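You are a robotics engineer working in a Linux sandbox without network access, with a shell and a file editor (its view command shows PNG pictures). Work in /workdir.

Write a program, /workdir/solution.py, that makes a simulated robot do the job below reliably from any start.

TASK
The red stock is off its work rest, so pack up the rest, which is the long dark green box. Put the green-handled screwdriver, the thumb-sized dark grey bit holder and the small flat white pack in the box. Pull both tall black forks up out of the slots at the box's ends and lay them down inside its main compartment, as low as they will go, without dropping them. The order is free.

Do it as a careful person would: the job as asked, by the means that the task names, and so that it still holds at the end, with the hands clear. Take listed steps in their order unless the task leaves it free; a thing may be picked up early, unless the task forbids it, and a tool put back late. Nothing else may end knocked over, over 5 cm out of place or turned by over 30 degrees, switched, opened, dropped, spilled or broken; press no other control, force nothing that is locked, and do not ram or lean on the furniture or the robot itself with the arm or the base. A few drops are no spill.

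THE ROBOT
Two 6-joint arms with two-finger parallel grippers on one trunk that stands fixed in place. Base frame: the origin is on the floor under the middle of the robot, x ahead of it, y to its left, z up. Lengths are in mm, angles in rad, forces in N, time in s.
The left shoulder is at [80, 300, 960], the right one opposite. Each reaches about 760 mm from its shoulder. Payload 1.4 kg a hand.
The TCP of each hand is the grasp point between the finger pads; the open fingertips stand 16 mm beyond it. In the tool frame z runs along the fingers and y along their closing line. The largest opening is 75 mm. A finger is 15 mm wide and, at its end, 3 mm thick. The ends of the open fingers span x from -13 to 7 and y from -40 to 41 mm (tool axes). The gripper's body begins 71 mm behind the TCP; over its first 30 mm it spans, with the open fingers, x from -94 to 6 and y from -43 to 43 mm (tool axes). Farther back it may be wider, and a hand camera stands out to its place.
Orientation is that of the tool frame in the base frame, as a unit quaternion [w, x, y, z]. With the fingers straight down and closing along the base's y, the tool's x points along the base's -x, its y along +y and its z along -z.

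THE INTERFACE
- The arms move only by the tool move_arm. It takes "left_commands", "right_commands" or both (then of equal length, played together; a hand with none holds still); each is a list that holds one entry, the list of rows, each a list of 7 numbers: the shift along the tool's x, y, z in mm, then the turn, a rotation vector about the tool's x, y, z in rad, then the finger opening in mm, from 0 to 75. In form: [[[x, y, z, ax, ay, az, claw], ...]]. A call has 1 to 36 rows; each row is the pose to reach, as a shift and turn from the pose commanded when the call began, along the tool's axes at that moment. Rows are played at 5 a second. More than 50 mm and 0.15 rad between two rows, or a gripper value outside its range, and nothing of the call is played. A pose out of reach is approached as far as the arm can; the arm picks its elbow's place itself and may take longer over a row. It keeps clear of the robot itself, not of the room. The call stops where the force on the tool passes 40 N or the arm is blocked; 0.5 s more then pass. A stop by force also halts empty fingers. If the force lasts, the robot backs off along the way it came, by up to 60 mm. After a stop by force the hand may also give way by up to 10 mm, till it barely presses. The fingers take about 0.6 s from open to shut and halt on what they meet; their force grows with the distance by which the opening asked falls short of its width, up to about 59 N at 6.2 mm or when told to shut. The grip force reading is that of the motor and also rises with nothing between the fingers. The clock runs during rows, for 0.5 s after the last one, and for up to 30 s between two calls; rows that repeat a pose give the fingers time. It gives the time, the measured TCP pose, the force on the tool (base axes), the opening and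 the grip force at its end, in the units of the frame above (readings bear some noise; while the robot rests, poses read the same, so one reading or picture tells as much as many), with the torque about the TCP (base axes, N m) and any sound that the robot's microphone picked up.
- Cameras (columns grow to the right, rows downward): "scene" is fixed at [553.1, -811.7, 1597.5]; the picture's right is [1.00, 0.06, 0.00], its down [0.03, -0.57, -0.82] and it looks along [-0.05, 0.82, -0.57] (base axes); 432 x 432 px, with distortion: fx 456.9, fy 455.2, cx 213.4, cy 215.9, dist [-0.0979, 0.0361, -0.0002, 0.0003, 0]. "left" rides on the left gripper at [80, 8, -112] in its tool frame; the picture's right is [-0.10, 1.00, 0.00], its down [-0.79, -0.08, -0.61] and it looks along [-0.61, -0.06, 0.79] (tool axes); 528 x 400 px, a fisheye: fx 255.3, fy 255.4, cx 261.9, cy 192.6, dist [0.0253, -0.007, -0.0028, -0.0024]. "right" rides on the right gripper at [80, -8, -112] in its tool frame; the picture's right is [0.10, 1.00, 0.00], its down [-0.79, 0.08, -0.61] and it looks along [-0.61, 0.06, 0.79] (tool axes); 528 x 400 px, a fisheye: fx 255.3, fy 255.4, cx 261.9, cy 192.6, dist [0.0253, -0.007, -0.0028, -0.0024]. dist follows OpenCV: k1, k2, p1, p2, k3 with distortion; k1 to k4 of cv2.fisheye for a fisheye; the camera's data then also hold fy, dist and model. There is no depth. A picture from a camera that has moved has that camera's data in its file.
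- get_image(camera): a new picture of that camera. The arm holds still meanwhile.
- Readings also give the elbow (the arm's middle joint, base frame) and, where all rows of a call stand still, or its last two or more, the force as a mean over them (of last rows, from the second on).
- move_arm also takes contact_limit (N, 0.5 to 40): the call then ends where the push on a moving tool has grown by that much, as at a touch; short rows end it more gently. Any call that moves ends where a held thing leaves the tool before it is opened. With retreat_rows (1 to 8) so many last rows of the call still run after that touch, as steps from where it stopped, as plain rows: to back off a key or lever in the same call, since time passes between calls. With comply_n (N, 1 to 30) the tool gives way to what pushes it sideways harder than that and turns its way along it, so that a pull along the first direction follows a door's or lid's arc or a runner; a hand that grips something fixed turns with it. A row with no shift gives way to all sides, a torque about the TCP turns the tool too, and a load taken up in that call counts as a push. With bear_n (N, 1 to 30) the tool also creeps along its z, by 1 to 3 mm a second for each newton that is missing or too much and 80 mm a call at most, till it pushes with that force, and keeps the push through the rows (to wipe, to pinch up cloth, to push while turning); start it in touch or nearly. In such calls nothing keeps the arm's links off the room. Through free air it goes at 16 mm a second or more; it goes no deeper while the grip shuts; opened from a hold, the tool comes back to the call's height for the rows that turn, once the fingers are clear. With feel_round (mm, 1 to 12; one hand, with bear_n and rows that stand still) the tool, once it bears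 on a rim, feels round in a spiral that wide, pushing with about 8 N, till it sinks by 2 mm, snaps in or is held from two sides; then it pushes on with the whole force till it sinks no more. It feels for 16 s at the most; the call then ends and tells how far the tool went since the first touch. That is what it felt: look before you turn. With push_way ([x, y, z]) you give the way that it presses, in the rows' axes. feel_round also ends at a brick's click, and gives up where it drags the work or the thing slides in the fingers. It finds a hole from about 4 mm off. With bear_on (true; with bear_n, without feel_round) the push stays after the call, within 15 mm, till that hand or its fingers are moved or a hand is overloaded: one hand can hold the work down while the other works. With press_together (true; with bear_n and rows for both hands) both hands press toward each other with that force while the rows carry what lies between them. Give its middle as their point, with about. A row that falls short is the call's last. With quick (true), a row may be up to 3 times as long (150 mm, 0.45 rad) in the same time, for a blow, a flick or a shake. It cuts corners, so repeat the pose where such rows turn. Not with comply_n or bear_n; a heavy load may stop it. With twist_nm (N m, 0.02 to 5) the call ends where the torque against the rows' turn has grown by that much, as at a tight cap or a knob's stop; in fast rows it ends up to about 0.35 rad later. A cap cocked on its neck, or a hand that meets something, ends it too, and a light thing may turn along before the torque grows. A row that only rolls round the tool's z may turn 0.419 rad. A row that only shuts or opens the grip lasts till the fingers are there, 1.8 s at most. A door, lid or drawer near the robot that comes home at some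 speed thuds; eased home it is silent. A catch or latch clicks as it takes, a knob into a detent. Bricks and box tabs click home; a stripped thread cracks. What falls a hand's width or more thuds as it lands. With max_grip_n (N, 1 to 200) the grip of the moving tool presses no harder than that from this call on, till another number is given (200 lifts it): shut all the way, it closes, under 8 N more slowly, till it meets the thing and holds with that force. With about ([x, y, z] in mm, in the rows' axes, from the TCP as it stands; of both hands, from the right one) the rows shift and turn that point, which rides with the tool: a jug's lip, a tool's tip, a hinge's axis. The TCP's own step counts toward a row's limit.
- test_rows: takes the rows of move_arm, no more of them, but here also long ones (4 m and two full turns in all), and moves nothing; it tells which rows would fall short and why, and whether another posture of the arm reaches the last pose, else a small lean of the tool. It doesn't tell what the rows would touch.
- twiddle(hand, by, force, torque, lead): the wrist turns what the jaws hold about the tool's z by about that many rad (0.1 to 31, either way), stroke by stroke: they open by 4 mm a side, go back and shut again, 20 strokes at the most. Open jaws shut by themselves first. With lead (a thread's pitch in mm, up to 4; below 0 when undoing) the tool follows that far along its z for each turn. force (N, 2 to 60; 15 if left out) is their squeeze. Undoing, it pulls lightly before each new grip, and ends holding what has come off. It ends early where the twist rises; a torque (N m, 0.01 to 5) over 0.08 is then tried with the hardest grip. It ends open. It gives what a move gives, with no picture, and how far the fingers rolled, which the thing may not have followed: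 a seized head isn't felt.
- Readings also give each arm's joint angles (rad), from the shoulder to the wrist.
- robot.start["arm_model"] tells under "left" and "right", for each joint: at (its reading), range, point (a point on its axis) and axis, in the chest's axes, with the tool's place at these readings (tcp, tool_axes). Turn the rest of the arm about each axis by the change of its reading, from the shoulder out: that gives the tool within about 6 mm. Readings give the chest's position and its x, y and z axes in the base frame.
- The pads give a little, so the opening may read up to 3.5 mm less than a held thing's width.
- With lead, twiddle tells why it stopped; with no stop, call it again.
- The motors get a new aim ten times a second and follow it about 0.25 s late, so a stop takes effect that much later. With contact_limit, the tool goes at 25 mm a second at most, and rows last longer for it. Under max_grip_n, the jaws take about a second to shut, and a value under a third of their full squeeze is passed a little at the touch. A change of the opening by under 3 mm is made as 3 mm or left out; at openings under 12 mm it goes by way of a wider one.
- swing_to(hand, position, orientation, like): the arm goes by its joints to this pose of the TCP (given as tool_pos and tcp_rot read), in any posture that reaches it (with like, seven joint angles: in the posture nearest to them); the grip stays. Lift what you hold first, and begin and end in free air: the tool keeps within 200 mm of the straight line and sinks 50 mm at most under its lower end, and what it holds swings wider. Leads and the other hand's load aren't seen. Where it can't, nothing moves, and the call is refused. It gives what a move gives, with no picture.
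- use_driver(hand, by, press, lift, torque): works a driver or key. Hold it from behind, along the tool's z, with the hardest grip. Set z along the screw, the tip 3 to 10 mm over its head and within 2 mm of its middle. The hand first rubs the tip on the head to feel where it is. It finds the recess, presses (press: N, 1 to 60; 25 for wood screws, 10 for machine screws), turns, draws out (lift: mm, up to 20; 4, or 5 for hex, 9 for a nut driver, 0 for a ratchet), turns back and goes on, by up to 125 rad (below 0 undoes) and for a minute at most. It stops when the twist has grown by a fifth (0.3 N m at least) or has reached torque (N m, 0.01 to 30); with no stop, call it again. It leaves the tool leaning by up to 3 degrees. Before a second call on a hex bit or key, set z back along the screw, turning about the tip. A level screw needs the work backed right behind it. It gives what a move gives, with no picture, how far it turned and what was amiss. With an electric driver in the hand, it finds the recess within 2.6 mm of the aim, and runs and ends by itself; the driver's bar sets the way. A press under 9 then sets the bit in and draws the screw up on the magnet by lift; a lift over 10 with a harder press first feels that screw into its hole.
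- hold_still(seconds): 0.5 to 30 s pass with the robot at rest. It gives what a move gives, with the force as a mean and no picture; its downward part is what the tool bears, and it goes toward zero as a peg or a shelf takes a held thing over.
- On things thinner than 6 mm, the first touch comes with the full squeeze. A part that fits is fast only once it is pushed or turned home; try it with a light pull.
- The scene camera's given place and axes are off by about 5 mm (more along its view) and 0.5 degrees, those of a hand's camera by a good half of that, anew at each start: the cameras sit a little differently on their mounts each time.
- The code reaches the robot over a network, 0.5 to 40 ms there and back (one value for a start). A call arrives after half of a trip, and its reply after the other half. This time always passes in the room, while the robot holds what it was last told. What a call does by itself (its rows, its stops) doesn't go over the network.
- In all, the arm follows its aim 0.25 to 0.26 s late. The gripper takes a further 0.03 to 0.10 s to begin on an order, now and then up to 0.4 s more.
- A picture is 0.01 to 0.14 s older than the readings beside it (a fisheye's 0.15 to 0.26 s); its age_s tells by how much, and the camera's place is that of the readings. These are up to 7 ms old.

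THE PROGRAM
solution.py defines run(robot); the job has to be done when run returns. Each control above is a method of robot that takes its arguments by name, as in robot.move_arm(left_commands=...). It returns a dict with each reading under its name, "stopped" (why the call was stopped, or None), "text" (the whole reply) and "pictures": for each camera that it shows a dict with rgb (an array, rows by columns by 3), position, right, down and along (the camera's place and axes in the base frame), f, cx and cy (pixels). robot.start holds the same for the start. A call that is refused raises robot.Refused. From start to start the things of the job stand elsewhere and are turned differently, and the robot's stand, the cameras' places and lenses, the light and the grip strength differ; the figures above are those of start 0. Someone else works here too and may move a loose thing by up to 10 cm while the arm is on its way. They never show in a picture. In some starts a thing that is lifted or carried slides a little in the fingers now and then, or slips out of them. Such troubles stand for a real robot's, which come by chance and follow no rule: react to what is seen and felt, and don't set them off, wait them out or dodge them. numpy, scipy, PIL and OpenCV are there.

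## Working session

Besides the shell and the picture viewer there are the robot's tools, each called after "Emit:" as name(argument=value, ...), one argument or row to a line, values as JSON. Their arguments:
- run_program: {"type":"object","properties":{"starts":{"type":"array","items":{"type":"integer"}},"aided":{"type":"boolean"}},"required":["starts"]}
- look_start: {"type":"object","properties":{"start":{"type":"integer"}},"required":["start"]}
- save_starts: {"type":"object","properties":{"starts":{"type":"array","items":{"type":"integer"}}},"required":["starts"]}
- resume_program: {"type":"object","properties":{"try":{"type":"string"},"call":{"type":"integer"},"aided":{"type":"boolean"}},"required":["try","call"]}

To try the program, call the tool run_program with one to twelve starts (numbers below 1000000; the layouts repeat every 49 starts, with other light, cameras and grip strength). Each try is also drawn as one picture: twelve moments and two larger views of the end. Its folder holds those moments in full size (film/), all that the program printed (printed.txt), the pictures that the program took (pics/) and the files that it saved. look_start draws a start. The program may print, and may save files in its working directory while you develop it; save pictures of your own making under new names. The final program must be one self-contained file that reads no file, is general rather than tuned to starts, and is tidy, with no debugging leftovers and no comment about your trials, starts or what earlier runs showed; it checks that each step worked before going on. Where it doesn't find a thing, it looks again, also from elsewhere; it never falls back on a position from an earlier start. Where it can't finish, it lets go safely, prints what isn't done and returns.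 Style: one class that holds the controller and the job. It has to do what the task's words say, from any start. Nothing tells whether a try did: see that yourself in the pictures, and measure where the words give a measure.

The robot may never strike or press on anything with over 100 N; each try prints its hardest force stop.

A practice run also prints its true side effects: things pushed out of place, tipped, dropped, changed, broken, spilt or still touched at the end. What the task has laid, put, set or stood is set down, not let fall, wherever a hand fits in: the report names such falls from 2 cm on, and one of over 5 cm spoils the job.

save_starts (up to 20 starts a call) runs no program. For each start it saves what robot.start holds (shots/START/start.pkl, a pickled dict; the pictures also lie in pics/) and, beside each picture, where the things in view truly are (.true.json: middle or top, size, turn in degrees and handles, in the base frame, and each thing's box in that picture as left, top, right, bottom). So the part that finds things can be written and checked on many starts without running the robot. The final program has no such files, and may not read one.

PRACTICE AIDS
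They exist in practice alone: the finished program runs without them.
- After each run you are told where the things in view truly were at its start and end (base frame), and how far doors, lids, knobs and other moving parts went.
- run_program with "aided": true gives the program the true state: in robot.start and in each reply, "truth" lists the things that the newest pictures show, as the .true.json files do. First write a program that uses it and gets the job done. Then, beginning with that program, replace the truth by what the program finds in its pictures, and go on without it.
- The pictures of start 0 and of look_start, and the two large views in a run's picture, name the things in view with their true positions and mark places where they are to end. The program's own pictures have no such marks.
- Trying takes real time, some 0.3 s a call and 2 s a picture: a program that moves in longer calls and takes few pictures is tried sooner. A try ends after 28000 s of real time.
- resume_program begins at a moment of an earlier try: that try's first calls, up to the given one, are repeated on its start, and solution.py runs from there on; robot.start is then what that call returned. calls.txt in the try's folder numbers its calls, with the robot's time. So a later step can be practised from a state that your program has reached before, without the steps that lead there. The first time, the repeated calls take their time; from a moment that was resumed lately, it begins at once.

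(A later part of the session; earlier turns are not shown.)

```bash
cd /workdir; ls; wc -l src/*.py; cat build.sh
```

```text
build.sh
dev
pics
runs
shots
solution.py
src
start0
view
  145 src/base.py
  260 src/ctrl.py
  187 src/edges.py
  189 src/forks.py
   44 src/hands.py
   97 src/items.py
   44 src/job.py
  134 src/model.py
    4 src/run.py
  262 src/see.py
 1366 total
#!/bin/bash
# ./build.sh [dev/expN.py]: without an argument builds the final program
cd /workdir
P="src/base.py src/model.py src/edges.py src/ctrl.py src/see.py"
for f in src/hands.py src/forks.py src/items.py src/job.py; do [ -f $f ] && P="$P $f"; done
cat $P > dev/lib.py
if [ -n "$1" ]; then cat dev/lib.py dev/debug.py $1 > solution.py; else cat dev/lib.py src/run.py > solution.py; fi
```

```bash
cd /workdir; cat src/base.py src/model.py
```

```text
import itertools

import cv2
import numpy as np
from scipy import ndimage
from scipy.spatial.transform import Rotation

SIDE = {'left': 1, 'right': -1}
OTHER = {'left': 'right', 'right': 'left'}
JOINTS = [0, 1, 3, 4, 5, 6]
RANGE = np.array([[-2.583, 3.019], [-1.536, 2.059], [0.035, 3.054],
                  [-1.536, 1.536], [0.035, 3.107], [-2.059, 2.059]])
UPPER, FORE, BEND = 264.0, np.hypot(245, 60), np.arctan2(60, 245)
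DEG = np.pi / 180
BENCH = 900.0


def shift(x=0.0, y=0.0, z=0.0):
    """Translations as 4 x 4 matrices; like all helpers here it takes arrays too."""
    p = np.stack(np.broadcast_arrays(x, y, z), -1)
    T = np.tile(np.eye(4), p.shape[:-1] + (1, 1))
    T[..., :3, 3] = p
    return T


def turn(axis, angle):
    i, j = {'x': (1, 2), 'y': (2, 0), 'z': (0, 1)}[axis]
    T = np.tile(np.eye(4), np.shape(angle) + (1, 1))
    T[..., i, i] = T[..., j, j] = np.cos(angle)
    T[..., j, i], T[..., i, j] = np.sin(angle), -np.sin(angle)
    return T


def from_twist(v):
    """A pose from a shift and a rotation vector."""
    v = np.asarray(v, float)
    T = shift(v[..., 0], v[..., 1], v[..., 2])
    T[..., :3, :3] = Rotation.from_rotvec(v[..., 3:].reshape(-1, 3)).as_matrix().reshape(T[..., :3, :3].shape)
    return T


def to_twist(T):
    spin = Rotation.from_matrix(T[..., :3, :3].reshape(-1, 3, 3)).as_rotvec()
    return np.concatenate([T[..., :3, 3], spin.reshape(T[..., :3, 3].shape)], -1)


def apply(T, points):
    return np.asarray(points) @ np.swapaxes(T[..., :3, :3], -1, -2) + T[..., None, :3, 3]


def unit(v):
    return v / np.maximum(np.linalg.norm(v, axis=-1, keepdims=True), 1e-9)


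inv = np.linalg.inv
DOWN = turn('y', np.pi)


def links(side, q):
    """Frames of upper arm, forearm, wrist and tool for the six joint angles."""
    q = np.moveaxis(np.asarray(q, float), -1, 0)
    upper = shift(60, 300 * side, 960) @ turn('z', -side * q[0]) @ shift(20) @ turn('y', q[1])
    fore = upper @ shift(z=UPPER) @ turn('y', q[2] - np.pi / 2)
    wrist = fore @ shift(245, 0, 60) @ turn('y', q[3] - np.pi / 2)
    tool = wrist @ shift(z=-74) @ turn('x', side * (q[4] - np.pi / 2)) @ turn('z', side * q[5])
    return upper, fore, wrist, tool @ DOWN @ shift(44, 0, 166.3)


def fk(side, q):
    return links(side, q)[-1]


def ik(side, T):
    """Joint angles for tool poses; where the arm is too short, the elbow comes out overstretched."""
    W = shift(-60, -300 * side, -960) @ T @ shift(-44, 0, -166.3) @ DOWN
    yaw = np.arctan2(W[..., 1, 3], W[..., 0, 3])
    W = turn('z', -yaw) @ W
    swing = np.arcsin(np.clip(-W[..., 1, 2], -1, 1))
    pitch = np.arctan2(W[..., 0, 2], W[..., 2, 2])
    roll = np.arctan2(W[..., 1, 0], W[..., 1, 1])
    r, z = W[..., 0, 3] - 20 + 74 * np.sin(pitch), W[..., 2, 3] + 74 * np.cos(pitch)
    c = (r * r + z * z - UPPER ** 2 - FORE ** 2) / (2 * UPPER * FORE)
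    elbow = np.arccos(np.clip(c, -1, 1)) - np.sqrt(np.maximum(c - 1, 0))
    lean = np.arctan2(r, z) - np.arctan2(FORE * np.sin(elbow), UPPER + FORE * np.cos(elbow))
    nod = (pitch - lean - elbow - BEND + 2 * np.pi) % (2 * np.pi) - np.pi
    return np.stack([-side * yaw, lean, elbow + BEND, nod, np.pi / 2 + side * swing, side * roll], -1)


def project(picture, points):
    """Pixels of points given in the camera's frame."""
    k = picture['dist']
    x, y, z = np.moveaxis(points, -1, 0)
    if picture['model'] == 'fisheye':
        r = np.maximum(np.hypot(x, y), 1e-9)
        a = np.arctan2(r, z)
        gain = a * np.polyval([k[3], k[2], k[1], k[0], 1], a * a) / r
    else:
        z = np.maximum(z, 1e-3)
        gain = np.polyval([k[1], k[0], 1], np.minimum((x * x + y * y) / z ** 2, 2)) / z
    return np.stack([picture['f'] * gain * x + picture['cx'], picture['fy'] * gain * y + picture['cy']], -1)


def unproject(picture, pixels):
    """Unit rays of pixels in the camera's frame."""
    k = picture['dist']
    xy = (np.asarray(pixels, float) - [picture['cx'], picture['cy']]) / [picture['f'], picture['fy']]
    d = a = np.maximum(np.linalg.norm(xy, axis=-1, keepdims=True), 1e-9)
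    fisheye = picture['model'] == 'fisheye'
    for _ in range(8):
        a = d / np.polyval([k[3], k[2], k[1], k[0], 1] if fisheye else [k[1], k[0], 1], a * a)
    a = a if fisheye else np.arctan(a)
    return np.concatenate([xy / d * np.sin(a), np.cos(a)], -1)


def between(A, B, count):
    """Poses on the straight way from A to B, both included."""
    t = np.linspace(0, 1, count).reshape((-1,) + (1,) * (np.broadcast(A, B).ndim - 1))
    return A @ from_twist(t * to_twist(inv(A) @ B))


def search(score, low, high, size=240, rounds=14):
    """The parameters within bounds that score best, and their score. In each slice of the first parameter's range
    a swarm starts from the best of many random tries, and learns from round to round where to go and how to spread."""
    rng = np.random.default_rng(0)
    low, span = np.array(low, float), np.subtract(high, low)
    count, swarms = len(low), max(size // 40, 1)
    weights = np.log((size // swarms // 4 + 0.5) / np.arange(1, size // swarms // 4 + 1))
    weights /= weights.sum()
    tried = rng.random((4 * size, count))
    tried[:, 0] = np.linspace(0, 1, len(tried))
    scores = score(low + span * tried)
    middles = tried[[part[scores[part].argmax()] for part in np.array_split(np.arange(len(tried)), swarms)]]
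    best = scores.max(), tried[scores.argmax()]
    spreads = np.eye(count) * (0.3 * len(tried) ** (-1 / np.count_nonzero(span))) ** 2
    for _ in range(rounds):
        steps = rng.normal(size=(swarms, size // swarms, count)) @ np.swapaxes(np.linalg.cholesky(spreads), -1, -2)
        tried = np.clip(middles[:, None] + steps, 0, 1)
        scores = score(low + span * tried.reshape(-1, count))
        if scores.max() > best[0]:
            best = scores.max(), tried.reshape(-1, count)[scores.argmax()]
        ranks = np.argsort(-scores.reshape(swarms, -1))[:, :len(weights), None]
        steps = np.take_along_axis(tried, ranks, 1) - middles[:, None]
        middles = middles + weights @ steps
        spreads = 0.7 * spreads + 0.3 * (np.swapaxes(steps, 1, 2) * weights) @ steps + 1e-9 * np.eye(count)
    return low + span * best[1], best[0]


def along(corners, step=10.0, closed=True):
    """Points at even steps along a polygon or polyline."""
    c = np.asarray(corners, float)
    ends = zip(c, np.roll(c, -1, 0) if closed else c[1:])
    return np.concatenate([np.linspace(a, b, int(np.linalg.norm(b - a) / step) + 1, endpoint=False)
                           for a, b in ends] + [c[-1:]] * (not closed))


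def rounded(x, y, half_x, half_y, radius):
    """Signed distance from a rectangle with round corners."""
    a, b = abs(x) - half_x + radius, abs(y) - half_y + radius
    return np.hypot(np.maximum(a, 0), np.maximum(b, 0)) + np.minimum(np.maximum(a, b), 0) - radius


def block_distance(T, half, points):
    d = abs((points - T[:3, 3]) @ T[:3, :3]) - half
    return np.linalg.norm(np.maximum(d, 0), axis=-1) + np.minimum(d.max(-1), 0)


# The hand in the tool frame. A finger's y is counted from its pad.
FINGER = np.concatenate([
    along([(7, 0, 16), (-13, 0, 16), (-95, 0, -64), (7, 0, -64)], 14),
    along([(7, 3, 16), (-13, 3, 16), (-95, 26, -64), (7, 26, -64)], 10),
    along([(-8, 3, 16), (-40, 26, -64)], 12, False)])
PALM = np.concatenate([along([(7, 43, z), (-94, 43, z), (-94, -43, z), (7, -43, z)], 18) for z in (-71, -101)])
BALLS = [(3, x, 0, -114, 13) for x in range(0, 70, 16)] + [(3, 85, 0, -117, 21)]
BALLS += [(3, -44, 0, z, 33) for z in (-120, -145, -170)]
BALLS += [(2, 0, 0, 0, 46), (2, 0, 0, -45, 44), (2, 45, 0, -74, 40), (2, 75, 0, -74, 40)]
BALLS += [(1, x, 0, 60, 40) for x in range(20, 220, 40)] + [(0, 0, 0, z, 45) for z in range(60, 290, 50)]
BALLS = np.array(BALLS, float)


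def hand_parts(opening):
    """Points of the palm and of the two fingers."""
    half = np.multiply.outer(opening, [0, 0.5, 0])[..., None, :]
    return [PALM + 0 * half, FINGER + half, (FINGER + half) * [1, -1, 1]]


# The box about the middle of its base: x across, y along it.
FLOOR, LEDGE, RIM = 12.0, 98.0, 115.0


def box_height(x, y):
    inner = rounded(x, y, 98, 258, 22)
    height = np.interp(inner, [0, 18, 27, 27.1], [FLOOR, LEDGE, LEDGE, RIM])
    holder = (abs(x + 5) < 65) & ((y < -240) | (y > 233))
    ribs = (abs(abs(x + 5) - 61) < 4) & ((y < -226) | (y > 195))
    height = np.where(holder | ribs, np.maximum(height, 103), height)
    handles = (abs(x) < 62) & (abs(y) < 310)
    return np.where(rounded(x, y, 133, 292, 50) < 0, height, RIM * handles)


# Half outlines of the forks: across, and up from the foot.
FORK_THICK, FORK_MIDDLE, FORK_WEIGHT, PULL = 25.0, 100.0, 1.3, 80.0
FORKS = {
    'wide fork': [(54, 0), (56, 55), (55, 150), (46, 170), (52, 185), (55, 218), (36, 218), (23, 171), (0, 131)],
    'narrow fork': [(54, 0), (56, 55), (52, 112), (47, 116), (47, 140), (39, 146), (39, 158), (51, 169), (47, 195),
                    (52, 225), (50, 231), (25, 231), (17, 172), (0, 135)]}


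def edge_grasp(up, out, dip):
    """The tool's pose in a fork's frame when it reaches in over the near edge and holds the fork by its faces."""
    return shift(-out, 0, up) @ turn('y', dip - np.pi / 2) @ DOWN


def tilted(pose, way, angle):
    """A lying fork's pose with its near edge raised about its far edge."""
    return pose @ shift(55, way * FORK_THICK / 2) @ turn('z', way * angle) @ shift(-55, -way * FORK_THICK / 2)


# The cans that are kept in the box: radius along their length.
CANS = {'degreaser': [(-62, 26), (62, 26)],
        'oil can': [(-69, 30.5), (46, 30.5), (58, 25), (65, 12), (71, 10), (72, 7), (87, 7)]}

# The small things about their middles.
SCREWDRIVER = [(-40, 8), (-36, 11.5), (-15, 12.5), (12, 11), (30, 7.5), (40, 9), (48, 7), (50, 2.5), (102, 2.5)]
BIT_HOLDER = [(-20, 9), (-17, 9.8), (6, 9.8), (11, 7.5), (12, 4.8), (32, 4.8)]
PACK = np.array([18.0, 7.0, 25.0])
# Where each may be held along its length.
ITEMS = {'screwdriver': (-22, 10), 'bit holder': (-8, 5), 'pack': (-17, 17)}
# Where they may go, across and along the box, best first. What stands fits beside the near wall; what lies
# needs the open middle, where the forks will slope over it.
STANDING_ROOM = [((-85, -45), (30, 190)), ((-85, -55), (-210, 30))]
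LYING_ROOM = [((-45, 35), (-110, -75)), ((-85, 60), (-200, 190))]
# The strip of bench between the robot and the box.
STRIP = np.stack(np.meshgrid(np.arange(-320, -60, 3.0), np.arange(-420, 330, 3.0), indexing='ij'), -1)

CELL = 2.5
GRID = np.stack(np.meshgrid(np.arange(-200, 200, CELL), np.arange(-370, 370, CELL), indexing='ij'), -1)
BOX_HEIGHTS = box_height(*np.moveaxis(GRID, -1, 0))
LEVELS = CELL * np.arange(76)
UNDER_RIM = (abs(GRID[..., :1]) > 106 + 0.2 * LEVELS) & (LEVELS < 90)


def distance_field(heights):
    solid = (LEVELS < heights[..., None]) & ~UNDER_RIM
    steps = ndimage.distance_transform_edt(~solid) - ndimage.distance_transform_edt(solid) + solid - 0.5
    return (CELL * steps).astype(np.float32)


def field_distance(field, points):
    cell = (points - [*GRID[0, 0], 0]) / CELL
    inside = np.clip(cell, 0, np.array(field.shape) - 1)
    d = ndimage.map_coordinates(field, np.moveaxis(inside, -1, 0), order=1)
    return np.hypot(np.maximum(d, 0), CELL * np.linalg.norm(cell - inside, axis=-1)) + np.minimum(d, 0)


def cells(points):
    """Where points of the box frame lie on the grid."""
    index = np.clip(np.round((points[..., :2] - GRID[0, 0]) / CELL), 0, np.array(GRID.shape[:2]) - 1)
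    return tuple(np.moveaxis(index.astype(int), -1, 0))


def height_map(things):
    """The heights in and round the box with things lying in it."""
    heights = BOX_HEIGHTS.copy()
    for name, pose in things.items():
        points = apply(pose, SHAPES[name]['dense'])
        np.maximum.at(heights, cells(points), points[:, 2])
    return heights


PARKED = np.array([-25, -25, 85, 80, 90, 0]) * DEG
SLOTS = {'wide fork': shift(-2, 253, 50), 'narrow fork': shift(-2, -260, 50)}
PULLS = {'wide fork': 'left', 'narrow fork': 'right'}
POSTURES = np.array([[8, 2, 91, 78, 90, 0], [7, -12, 97, 60, 84, 77], [44, 25, 48, 70, 115, 7],
                     [28, -12, 97, 60, 96, -77], [-29, -10, 94, 48, 38, -17]]) * DEG


def fitness(clear, slack):
    """Zero for a pose with room to spare and joints well within their range, far below for one that is ruled out."""
    return 2 * np.minimum(clear - 9, 0) + 12 * np.minimum(clear - 4, 0) + np.minimum(slack - 5, 0) + 6 * np.minimum(slack - 1, 0)
```

```bash
cd /workdir; cat src/ctrl.py src/hands.py
```

```text
# Likely errors: of the joint readings and of a camera on its mount, and the joints' play from move to move.
ERROR = np.r_[np.array([1.5, 1.5, 1.5, 3, 3, 4]) * DEG, 2.5, 2.5, 3.5, 0.005, 0.005, 0.005]
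CAMERAS = {'left': ERROR, 'right': ERROR, 'scene': 2 * ERROR}
PLAY = np.array([0.15, 0.1, 0.1, 0.15, 0.15, 0.15]) * DEG
FRICTION = np.array([0.15, 0.45, 0.28, 0.25, 0.22, 0.27]) * DEG
GRAZE = 7.5  # bench and floor count as this much lower, since a fingertip may graze them
STIFFNESS = np.array([80, 80, 80, 10, 10, 10]) * 1000.0


def sag(q):
    """How far the shoulder gives beyond its reading under the arm's weight."""
    reach = UPPER * np.sin(q[..., 1]) + FORE * np.sin(q[..., 1] + q[..., 2] - BEND)
    return (reach[..., None] - 300) * [0, 0.0015 * DEG, 0, 0, 0, 0]


class Trouble(Exception):
    """A step did not work."""


class Packer:
    """Calibrates the arms on what the hands see, then packs the rest."""

    def __init__(self, robot):
        self.robot, self.state = robot, robot.start
        self.error = {camera: np.zeros(12) for camera in CAMERAS}
        self.lag = {hand: np.zeros(6) for hand in SIDE}  # how far friction makes each joint trail its command
        self.lead = {hand: np.zeros(6) for hand in SIDE}  # how far each is commanded ahead to bear the load
        self.opening = {hand: 75.0 for hand in SIDE}
        self.held = {}  # by hand: the name of what it holds and the tool's pose in that thing's frame
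        self.box = self.site = np.eye(4)  # where the box is, and where it was at first
        self.standing = dict(SLOTS)  # the forks still in their slots, in the box frame
        self.blocks = {}  # other obstacles by name: pose and half sizes
        self.lying = {}  # the small things that were seen on the bench
        self.packed = {}  # the things that lie in the box, in its frame
        self.sweeps = -1
        self.map_box()

    def note(self, *a): pass
    def peek(self, *a): pass
    def where(self, *a): pass

    # Moving

    def call(self, name, **arguments):
        reply = getattr(self.robot, name)(**arguments)
        if 'time' in reply:
            self.state = reply
        return reply

    def reading(self, hand):
        return np.array(self.state[hand + '_joint angles'])[JOINTS]

    def joints(self, hand):
        q = self.reading(hand)
        return q + sag(q) + self.error[hand][:6]

    def pose(self, hand):
        return fk(SIDE[hand], self.joints(hand))

    def width(self, hand):
        return self.state[hand + '_grip_width']

    def load(self, hand):
        """Points of the held thing in the tool frame."""
        if hand not in self.held:
            return np.zeros((0, 3))
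        name, grasp = self.held[hand]
        return apply(inv(grasp), SHAPES[name]['outer'])

    def droop(self, hand, q):
        """How far the joints give under the weight of a held fork."""
        name, grasp = self.held.get(hand, (None, None))
        if name not in FORKS:
            return 0 * q
        middle = apply(inv(grasp), [[0, 0, FORK_MIDDLE]])
        up, down = (apply(fk(SIDE[hand], q[:, None] + step * np.eye(6)), middle)[..., 0, 2] for step in (0.005, -0.005))
        return FORK_WEIGHT * 100 * (up - down) / STIFFNESS

    def play(self, hand, path, opening=None, pace=30.0):
        """Follows true tool poses at `pace` mm a row, easing in and out. Tells whether it ran to the end."""
        side = SIDE[hand]
        path = np.concatenate([self.pose(hand)[None], path])
        steps = to_twist(inv(path[:-1]) @ path[1:])
        lengths = np.maximum(np.linalg.norm(steps[:, :3], axis=1), 300 * np.linalg.norm(steps[:, 3:], axis=1))
        marks = np.r_[0, np.cumsum(lengths + 1e-6)]
        count = int(np.ceil(1.4 * marks[-1] / pace))
        t = np.minimum(np.arange(count + 2) / count, 1)
        t -= 0.3 * np.sin(2 * np.pi * t) / (2 * np.pi)
        at = np.minimum(np.interp(t * marks[-1], marks, np.arange(len(marks))), len(steps) - 1e-9)
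        q = ik(side, path[at.astype(int)] @ from_twist(steps[at.astype(int)] * (at % 1)[:, None]))
        if self.slack(hand, q).min() < min(self.slack(hand, q[0]), 0) - 8:
            raise Trouble(f'the {hand} arm does not reach that far')
        leads = self.droop(hand, q)
        leads += (1 - t[:, None]) * (self.lead[hand] - leads[0])
        q = q - sag(q) - self.error[hand][:6]
        lags = [self.lag[hand]]
        for step in np.diff(q, axis=0):
            lags.append(np.clip(lags[-1] + step, -FRICTION, FRICTION))
        poses = fk(side, q + lags + leads)
        openings = self.opening[hand] + t * (0 if opening is None else opening - self.opening[hand])
        for part in np.array_split(np.arange(1, len(t)), (len(t) + 34) // 36):
            rows = np.c_[to_twist(inv(poses[part[0] - 1]) @ poses[part]), openings[part].clip(0, 75)]
            reply = self.call('move_arm', **{hand + '_commands': [rows.tolist()]})
            last = part[-1]
            self.lag[hand] = np.clip(q[last] + lags[last] - self.reading(hand), -FRICTION, FRICTION)
            self.lead[hand], self.opening[hand] = leads[last], openings[last]
            if reply['stopped'] or 'out of reach' in reply['text']:
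                self.call('hold_still', seconds=1.0)
                return False
        return True

    def miss(self, hand, target):
        """How far the tool is from a pose; a degree counts as a millimetre."""
        return np.linalg.norm(to_twist(inv(self.pose(hand)) @ target) / [1, 1, 1, DEG, DEG, DEG])

    def follow(self, hand, path, opening=None, pace=8.0, give_up=14.0):
        """Goes through poses one by one, each from where the soft joints have got to, unless it is held back."""
        openings = np.linspace(self.opening[hand], self.opening[hand] if opening is None else opening, len(path) + 1)
        for T, opening in zip(path, openings[1:]):
            self.play(hand, T[None], opening, pace)
            self.check_hold(hand)
            if self.miss(hand, T) > give_up:
                return False
        return True

    def settle(self, hand, target, within=2.5):
        for _ in range(3):
            if self.miss(hand, target) > within:
                self.play(hand, between(self.pose(hand), target, 4)[2:3], pace=8)
        return self.miss(hand, target)

    def grip(self, hand, opening, **limits):
        self.opening[hand] = opening
        self.call('move_arm', **{hand + '_commands': [[[0.0] * 6 + [float(opening)]] * 3]}, **limits)
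        return self.width(hand)

    def go(self, hand, target, room=20.0, pace=40.0):
        """Goes round all obstacles to a pose in free air."""
        for _ in range(3):
            way = self.route(hand, self.joints(hand), ik(SIDE[hand], target), room)
            if way is None:
                self.withdraw(hand)
                continue
            arrived = self.play(hand, fk(SIDE[hand], way), pace=pace)
            self.check_hold(hand)
            if arrived:
                return
        raise Trouble(f'the {hand} arm does not get through')

    def check_hold(self, hand):
        if hand in self.held and self.width(hand) < 4:
            del self.held[hand]
            raise Trouble('it slipped out of the fingers')

    def park(self, hand):
        if abs(self.joints(hand) - PARKED).max() > 0.2:
            self.go(hand, fk(SIDE[hand], PARKED))

    # Keeping clear

    def map_box(self):
        self.ground = height_map(self.packed)
        self.field = distance_field(self.ground - GRAZE * (self.ground == FLOOR))

    def distance(self, points, skip=()):
        """How far points are from the bench and from all obstacles but those named."""
        d = np.minimum(field_distance(self.field, apply(inv(self.box), points)), points[..., 2] - self.box[2, 3] + GRAZE)
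        forks = {name: bounds(name, self.box @ pose) for name, pose in self.standing.items()}
        for name, block in {**forks, **self.blocks}.items():
            if name not in skip:
                d = np.minimum(d, block_distance(*block, points))
        return d

    def balls(self, hand, q):
        """Middles of the balls that cover the arm, the wrist and the camera."""
        frames = np.stack(links(SIDE[hand], q), -3)[..., BALLS[:, 0].astype(int), :, :]
        return apply(frames, BALLS[:, None, 1:4])[..., 0, :]

    def slack(self, hand, q):
        """Degrees that the tightest joint has left; an almost straight elbow counts as its limit."""
        q = q - self.error[hand][:6]
        left = np.minimum(q - RANGE[:, 0], RANGE[:, 1] - q)
        return np.minimum(left.min(-1), q[..., 2] - BEND - 14 * DEG) / DEG

    def room(self, hand, T, opening, load=None, skip=()):
        """Clearance of the arm, and of its load, at tool poses, and the slack of its joints."""
        q = ik(SIDE[hand], T)
        points = np.concatenate(hand_parts(opening) + ([] if load is None else [load]), -2)
        d = np.concatenate([self.distance(apply(T, points), skip), self.distance(self.balls(hand, q), skip) - BALLS[:, 4]], -1)
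        return d.min(-1) + np.minimum(d, 0).sum(-1), self.slack(hand, q)

    def way_out(self, hand, start, opening, least=5):
        """Tool poses from a tight place into free air; each step is chosen for the room that lies ahead."""
        path, load, ahead = [start], self.load(hand), np.array([0.5, 1, 2, 3])[:, None, None]

        def steps(X):
            return np.concatenate([12 * unit(X[..., :3]), X[..., 3:]], -1)

        def score(X):
            clear, slack = self.room(hand, path[-1] @ from_twist(ahead * steps(X)), opening, load, ['strip'])
            up_and_back = unit(X[:, :3]) @ (path[-1][2, :3] - [0, 0, 1])
            return ((np.minimum(slack - 5, 0) - 10 * np.exp(-clear / 10)).sum(0) + 2 * up_and_back
                    - 10 * np.linalg.norm(X[:, 3:], axis=1))

        def free(T):
            lowest = apply(inv(self.box) @ T, np.r_[[[0, 0, 16]], load])[:, 2].min()
            return self.room(hand, T, opening, load)[0] > 22 and (lowest > RIM or len(path) > 10)

        while len(path) <= least or not free(path[-1]):
            if len(path) > 25:
                raise Trouble(f'there is no free way for the {hand} hand')
            limit = np.repeat([1, 0.06], 3)
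            path.append(path[-1] @ from_twist(steps(search(score, -limit, limit, 48, 7)[0])))

    def route(self, hand, start, goal, room):
        """Joint angles along a short way that keeps clear of the things and of the robot itself, or None."""
        others = self.balls(OTHER[hand], self.joints(OTHER[hand]))
        own, load = BALLS[:, 0] < 2, self.load(hand)
        opening = self.width(hand)

        def clearance(q):
            T, balls = fk(SIDE[hand], q), self.balls(hand, q)
            outer = np.concatenate([apply(T, np.r_[PALM[::6], [[0, 0, 16]], load[::3]]), balls[:, BALLS[:, 0] == 3]], 1)
            to_own = np.linalg.norm(outer[:, :, None] - balls[:, None, own], axis=-1) - BALLS[own, 4]
            to_other = np.linalg.norm(outer[:, :, None] - others, axis=-1) - BALLS[:, 4] - 40
            return np.min([self.room(hand, T, opening, load)[0], to_own.min((1, 2)), to_other.min((1, 2)),
                           outer[..., 0].min(1) - 120], 0)

        def length(a, b):
            return np.linalg.norm((b - a) * [450, 450, 400, 250, 200, 120], axis=-1)

        ends = clearance(np.array([start, goal])) - 2

        def leg(a, b):
            q = np.linspace(a, b, int(length(a, b) / 12) + 2)
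            need = np.minimum(room, np.minimum(ends[0] + 0.15 * length(q, start), ends[1] + 0.15 * length(q, goal)))
            free = all((clearance(q[k]) >= need[k]).all() for k in (slice(None, None, 5), slice(None)))
            return q[1:] if free else None

        direct = leg(start, goal)
        if direct is not None:
            return direct
        rng = np.random.default_rng(0)
        vias = start + rng.random((1500, 1)) * (goal - start)
        vias += rng.random((1500, 1)) * rng.normal([0, -0.5, 0, 0, 0, 0], [0.4, 0.4, 0.5, 0.5, 0.3, 0.5], (1500, 6))
        vias = vias[self.slack(hand, vias) > 4]
        vias = vias[clearance(vias) > room]
        reached = [[], []]
        for via in vias[np.argsort(length(start, vias) + length(vias, goal))][:300]:
            out, back = leg(start, via), leg(via, goal)
            if out is not None and back is not None:
                return np.r_[out, back]
            reached = [known + [via] * (way is not None) for known, way in zip(reached, (out, back))]
        for a, b in itertools.product(reached[0][::3][:12], reached[1][::3][:12]):
            if leg(a, b) is not None:
                return np.r_[leg(start, a), leg(a, b), leg(b, goal)]
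        return None

    # Taking and putting

    def holder(self, name):
        return next((hand for hand, (thing, _) in self.held.items() if thing == name), None)

    def approach(self, hand, target, opening):
        """Goes to where the way into a tight place begins, and gives that way."""
        way = self.way_out(hand, target, opening)[::-1]
        self.go(hand, way[0])
        return way

    def withdraw(self, hand, least=4):
        self.follow(hand, self.way_out(hand, self.pose(hand), self.width(hand), least)[1:], give_up=40)

    def take(self, hand, name, pose, grasp, opening, locate):
        """Closes a hand on a thing, after a last look at it from close by."""
        self.grip(hand, opening)
        way = self.approach(hand, pose @ grasp, opening)
        seen = locate([self.look(hand)])
        way = seen @ inv(pose) @ way
        if np.linalg.norm((way[-1] - pose @ grasp)[:3, 3]) > 12:
            raise Trouble('it is no longer where it was')
        if not self.follow(hand, way[1:]) or self.settle(hand, way[-1]) > 7:
            raise Trouble('the hand does not get to it')
        width = self.grip(hand, 0, max_grip_n=200 if name in FORKS else 30)
        if not -6 < width - np.ptp(SHAPES[name]['outer'] @ grasp[:3, 1]) < 3:
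            self.grip(hand, opening)
            raise Trouble('the fingers did not close on it')
        self.held[hand] = name, grasp

    def lower(self, hand, target, within):
        """Brings a held thing down into the box, once it is seen that the box is still there."""
        way = self.approach(hand, target, self.width(hand))
        views = [self.look(hand), self.look('scene')]
        self.check_box(views)
        if self.held[hand][0] in FORKS and self.locate_held(hand, views) > 8:
            raise Trouble('it has slid in the fingers')
        self.follow(hand, way[1:])
        miss = self.settle(hand, way[-1])
        self.check_hold(hand)
        self.note('lowered', miss)
        if miss > within:
            raise Trouble('something is in the way in the box')
```

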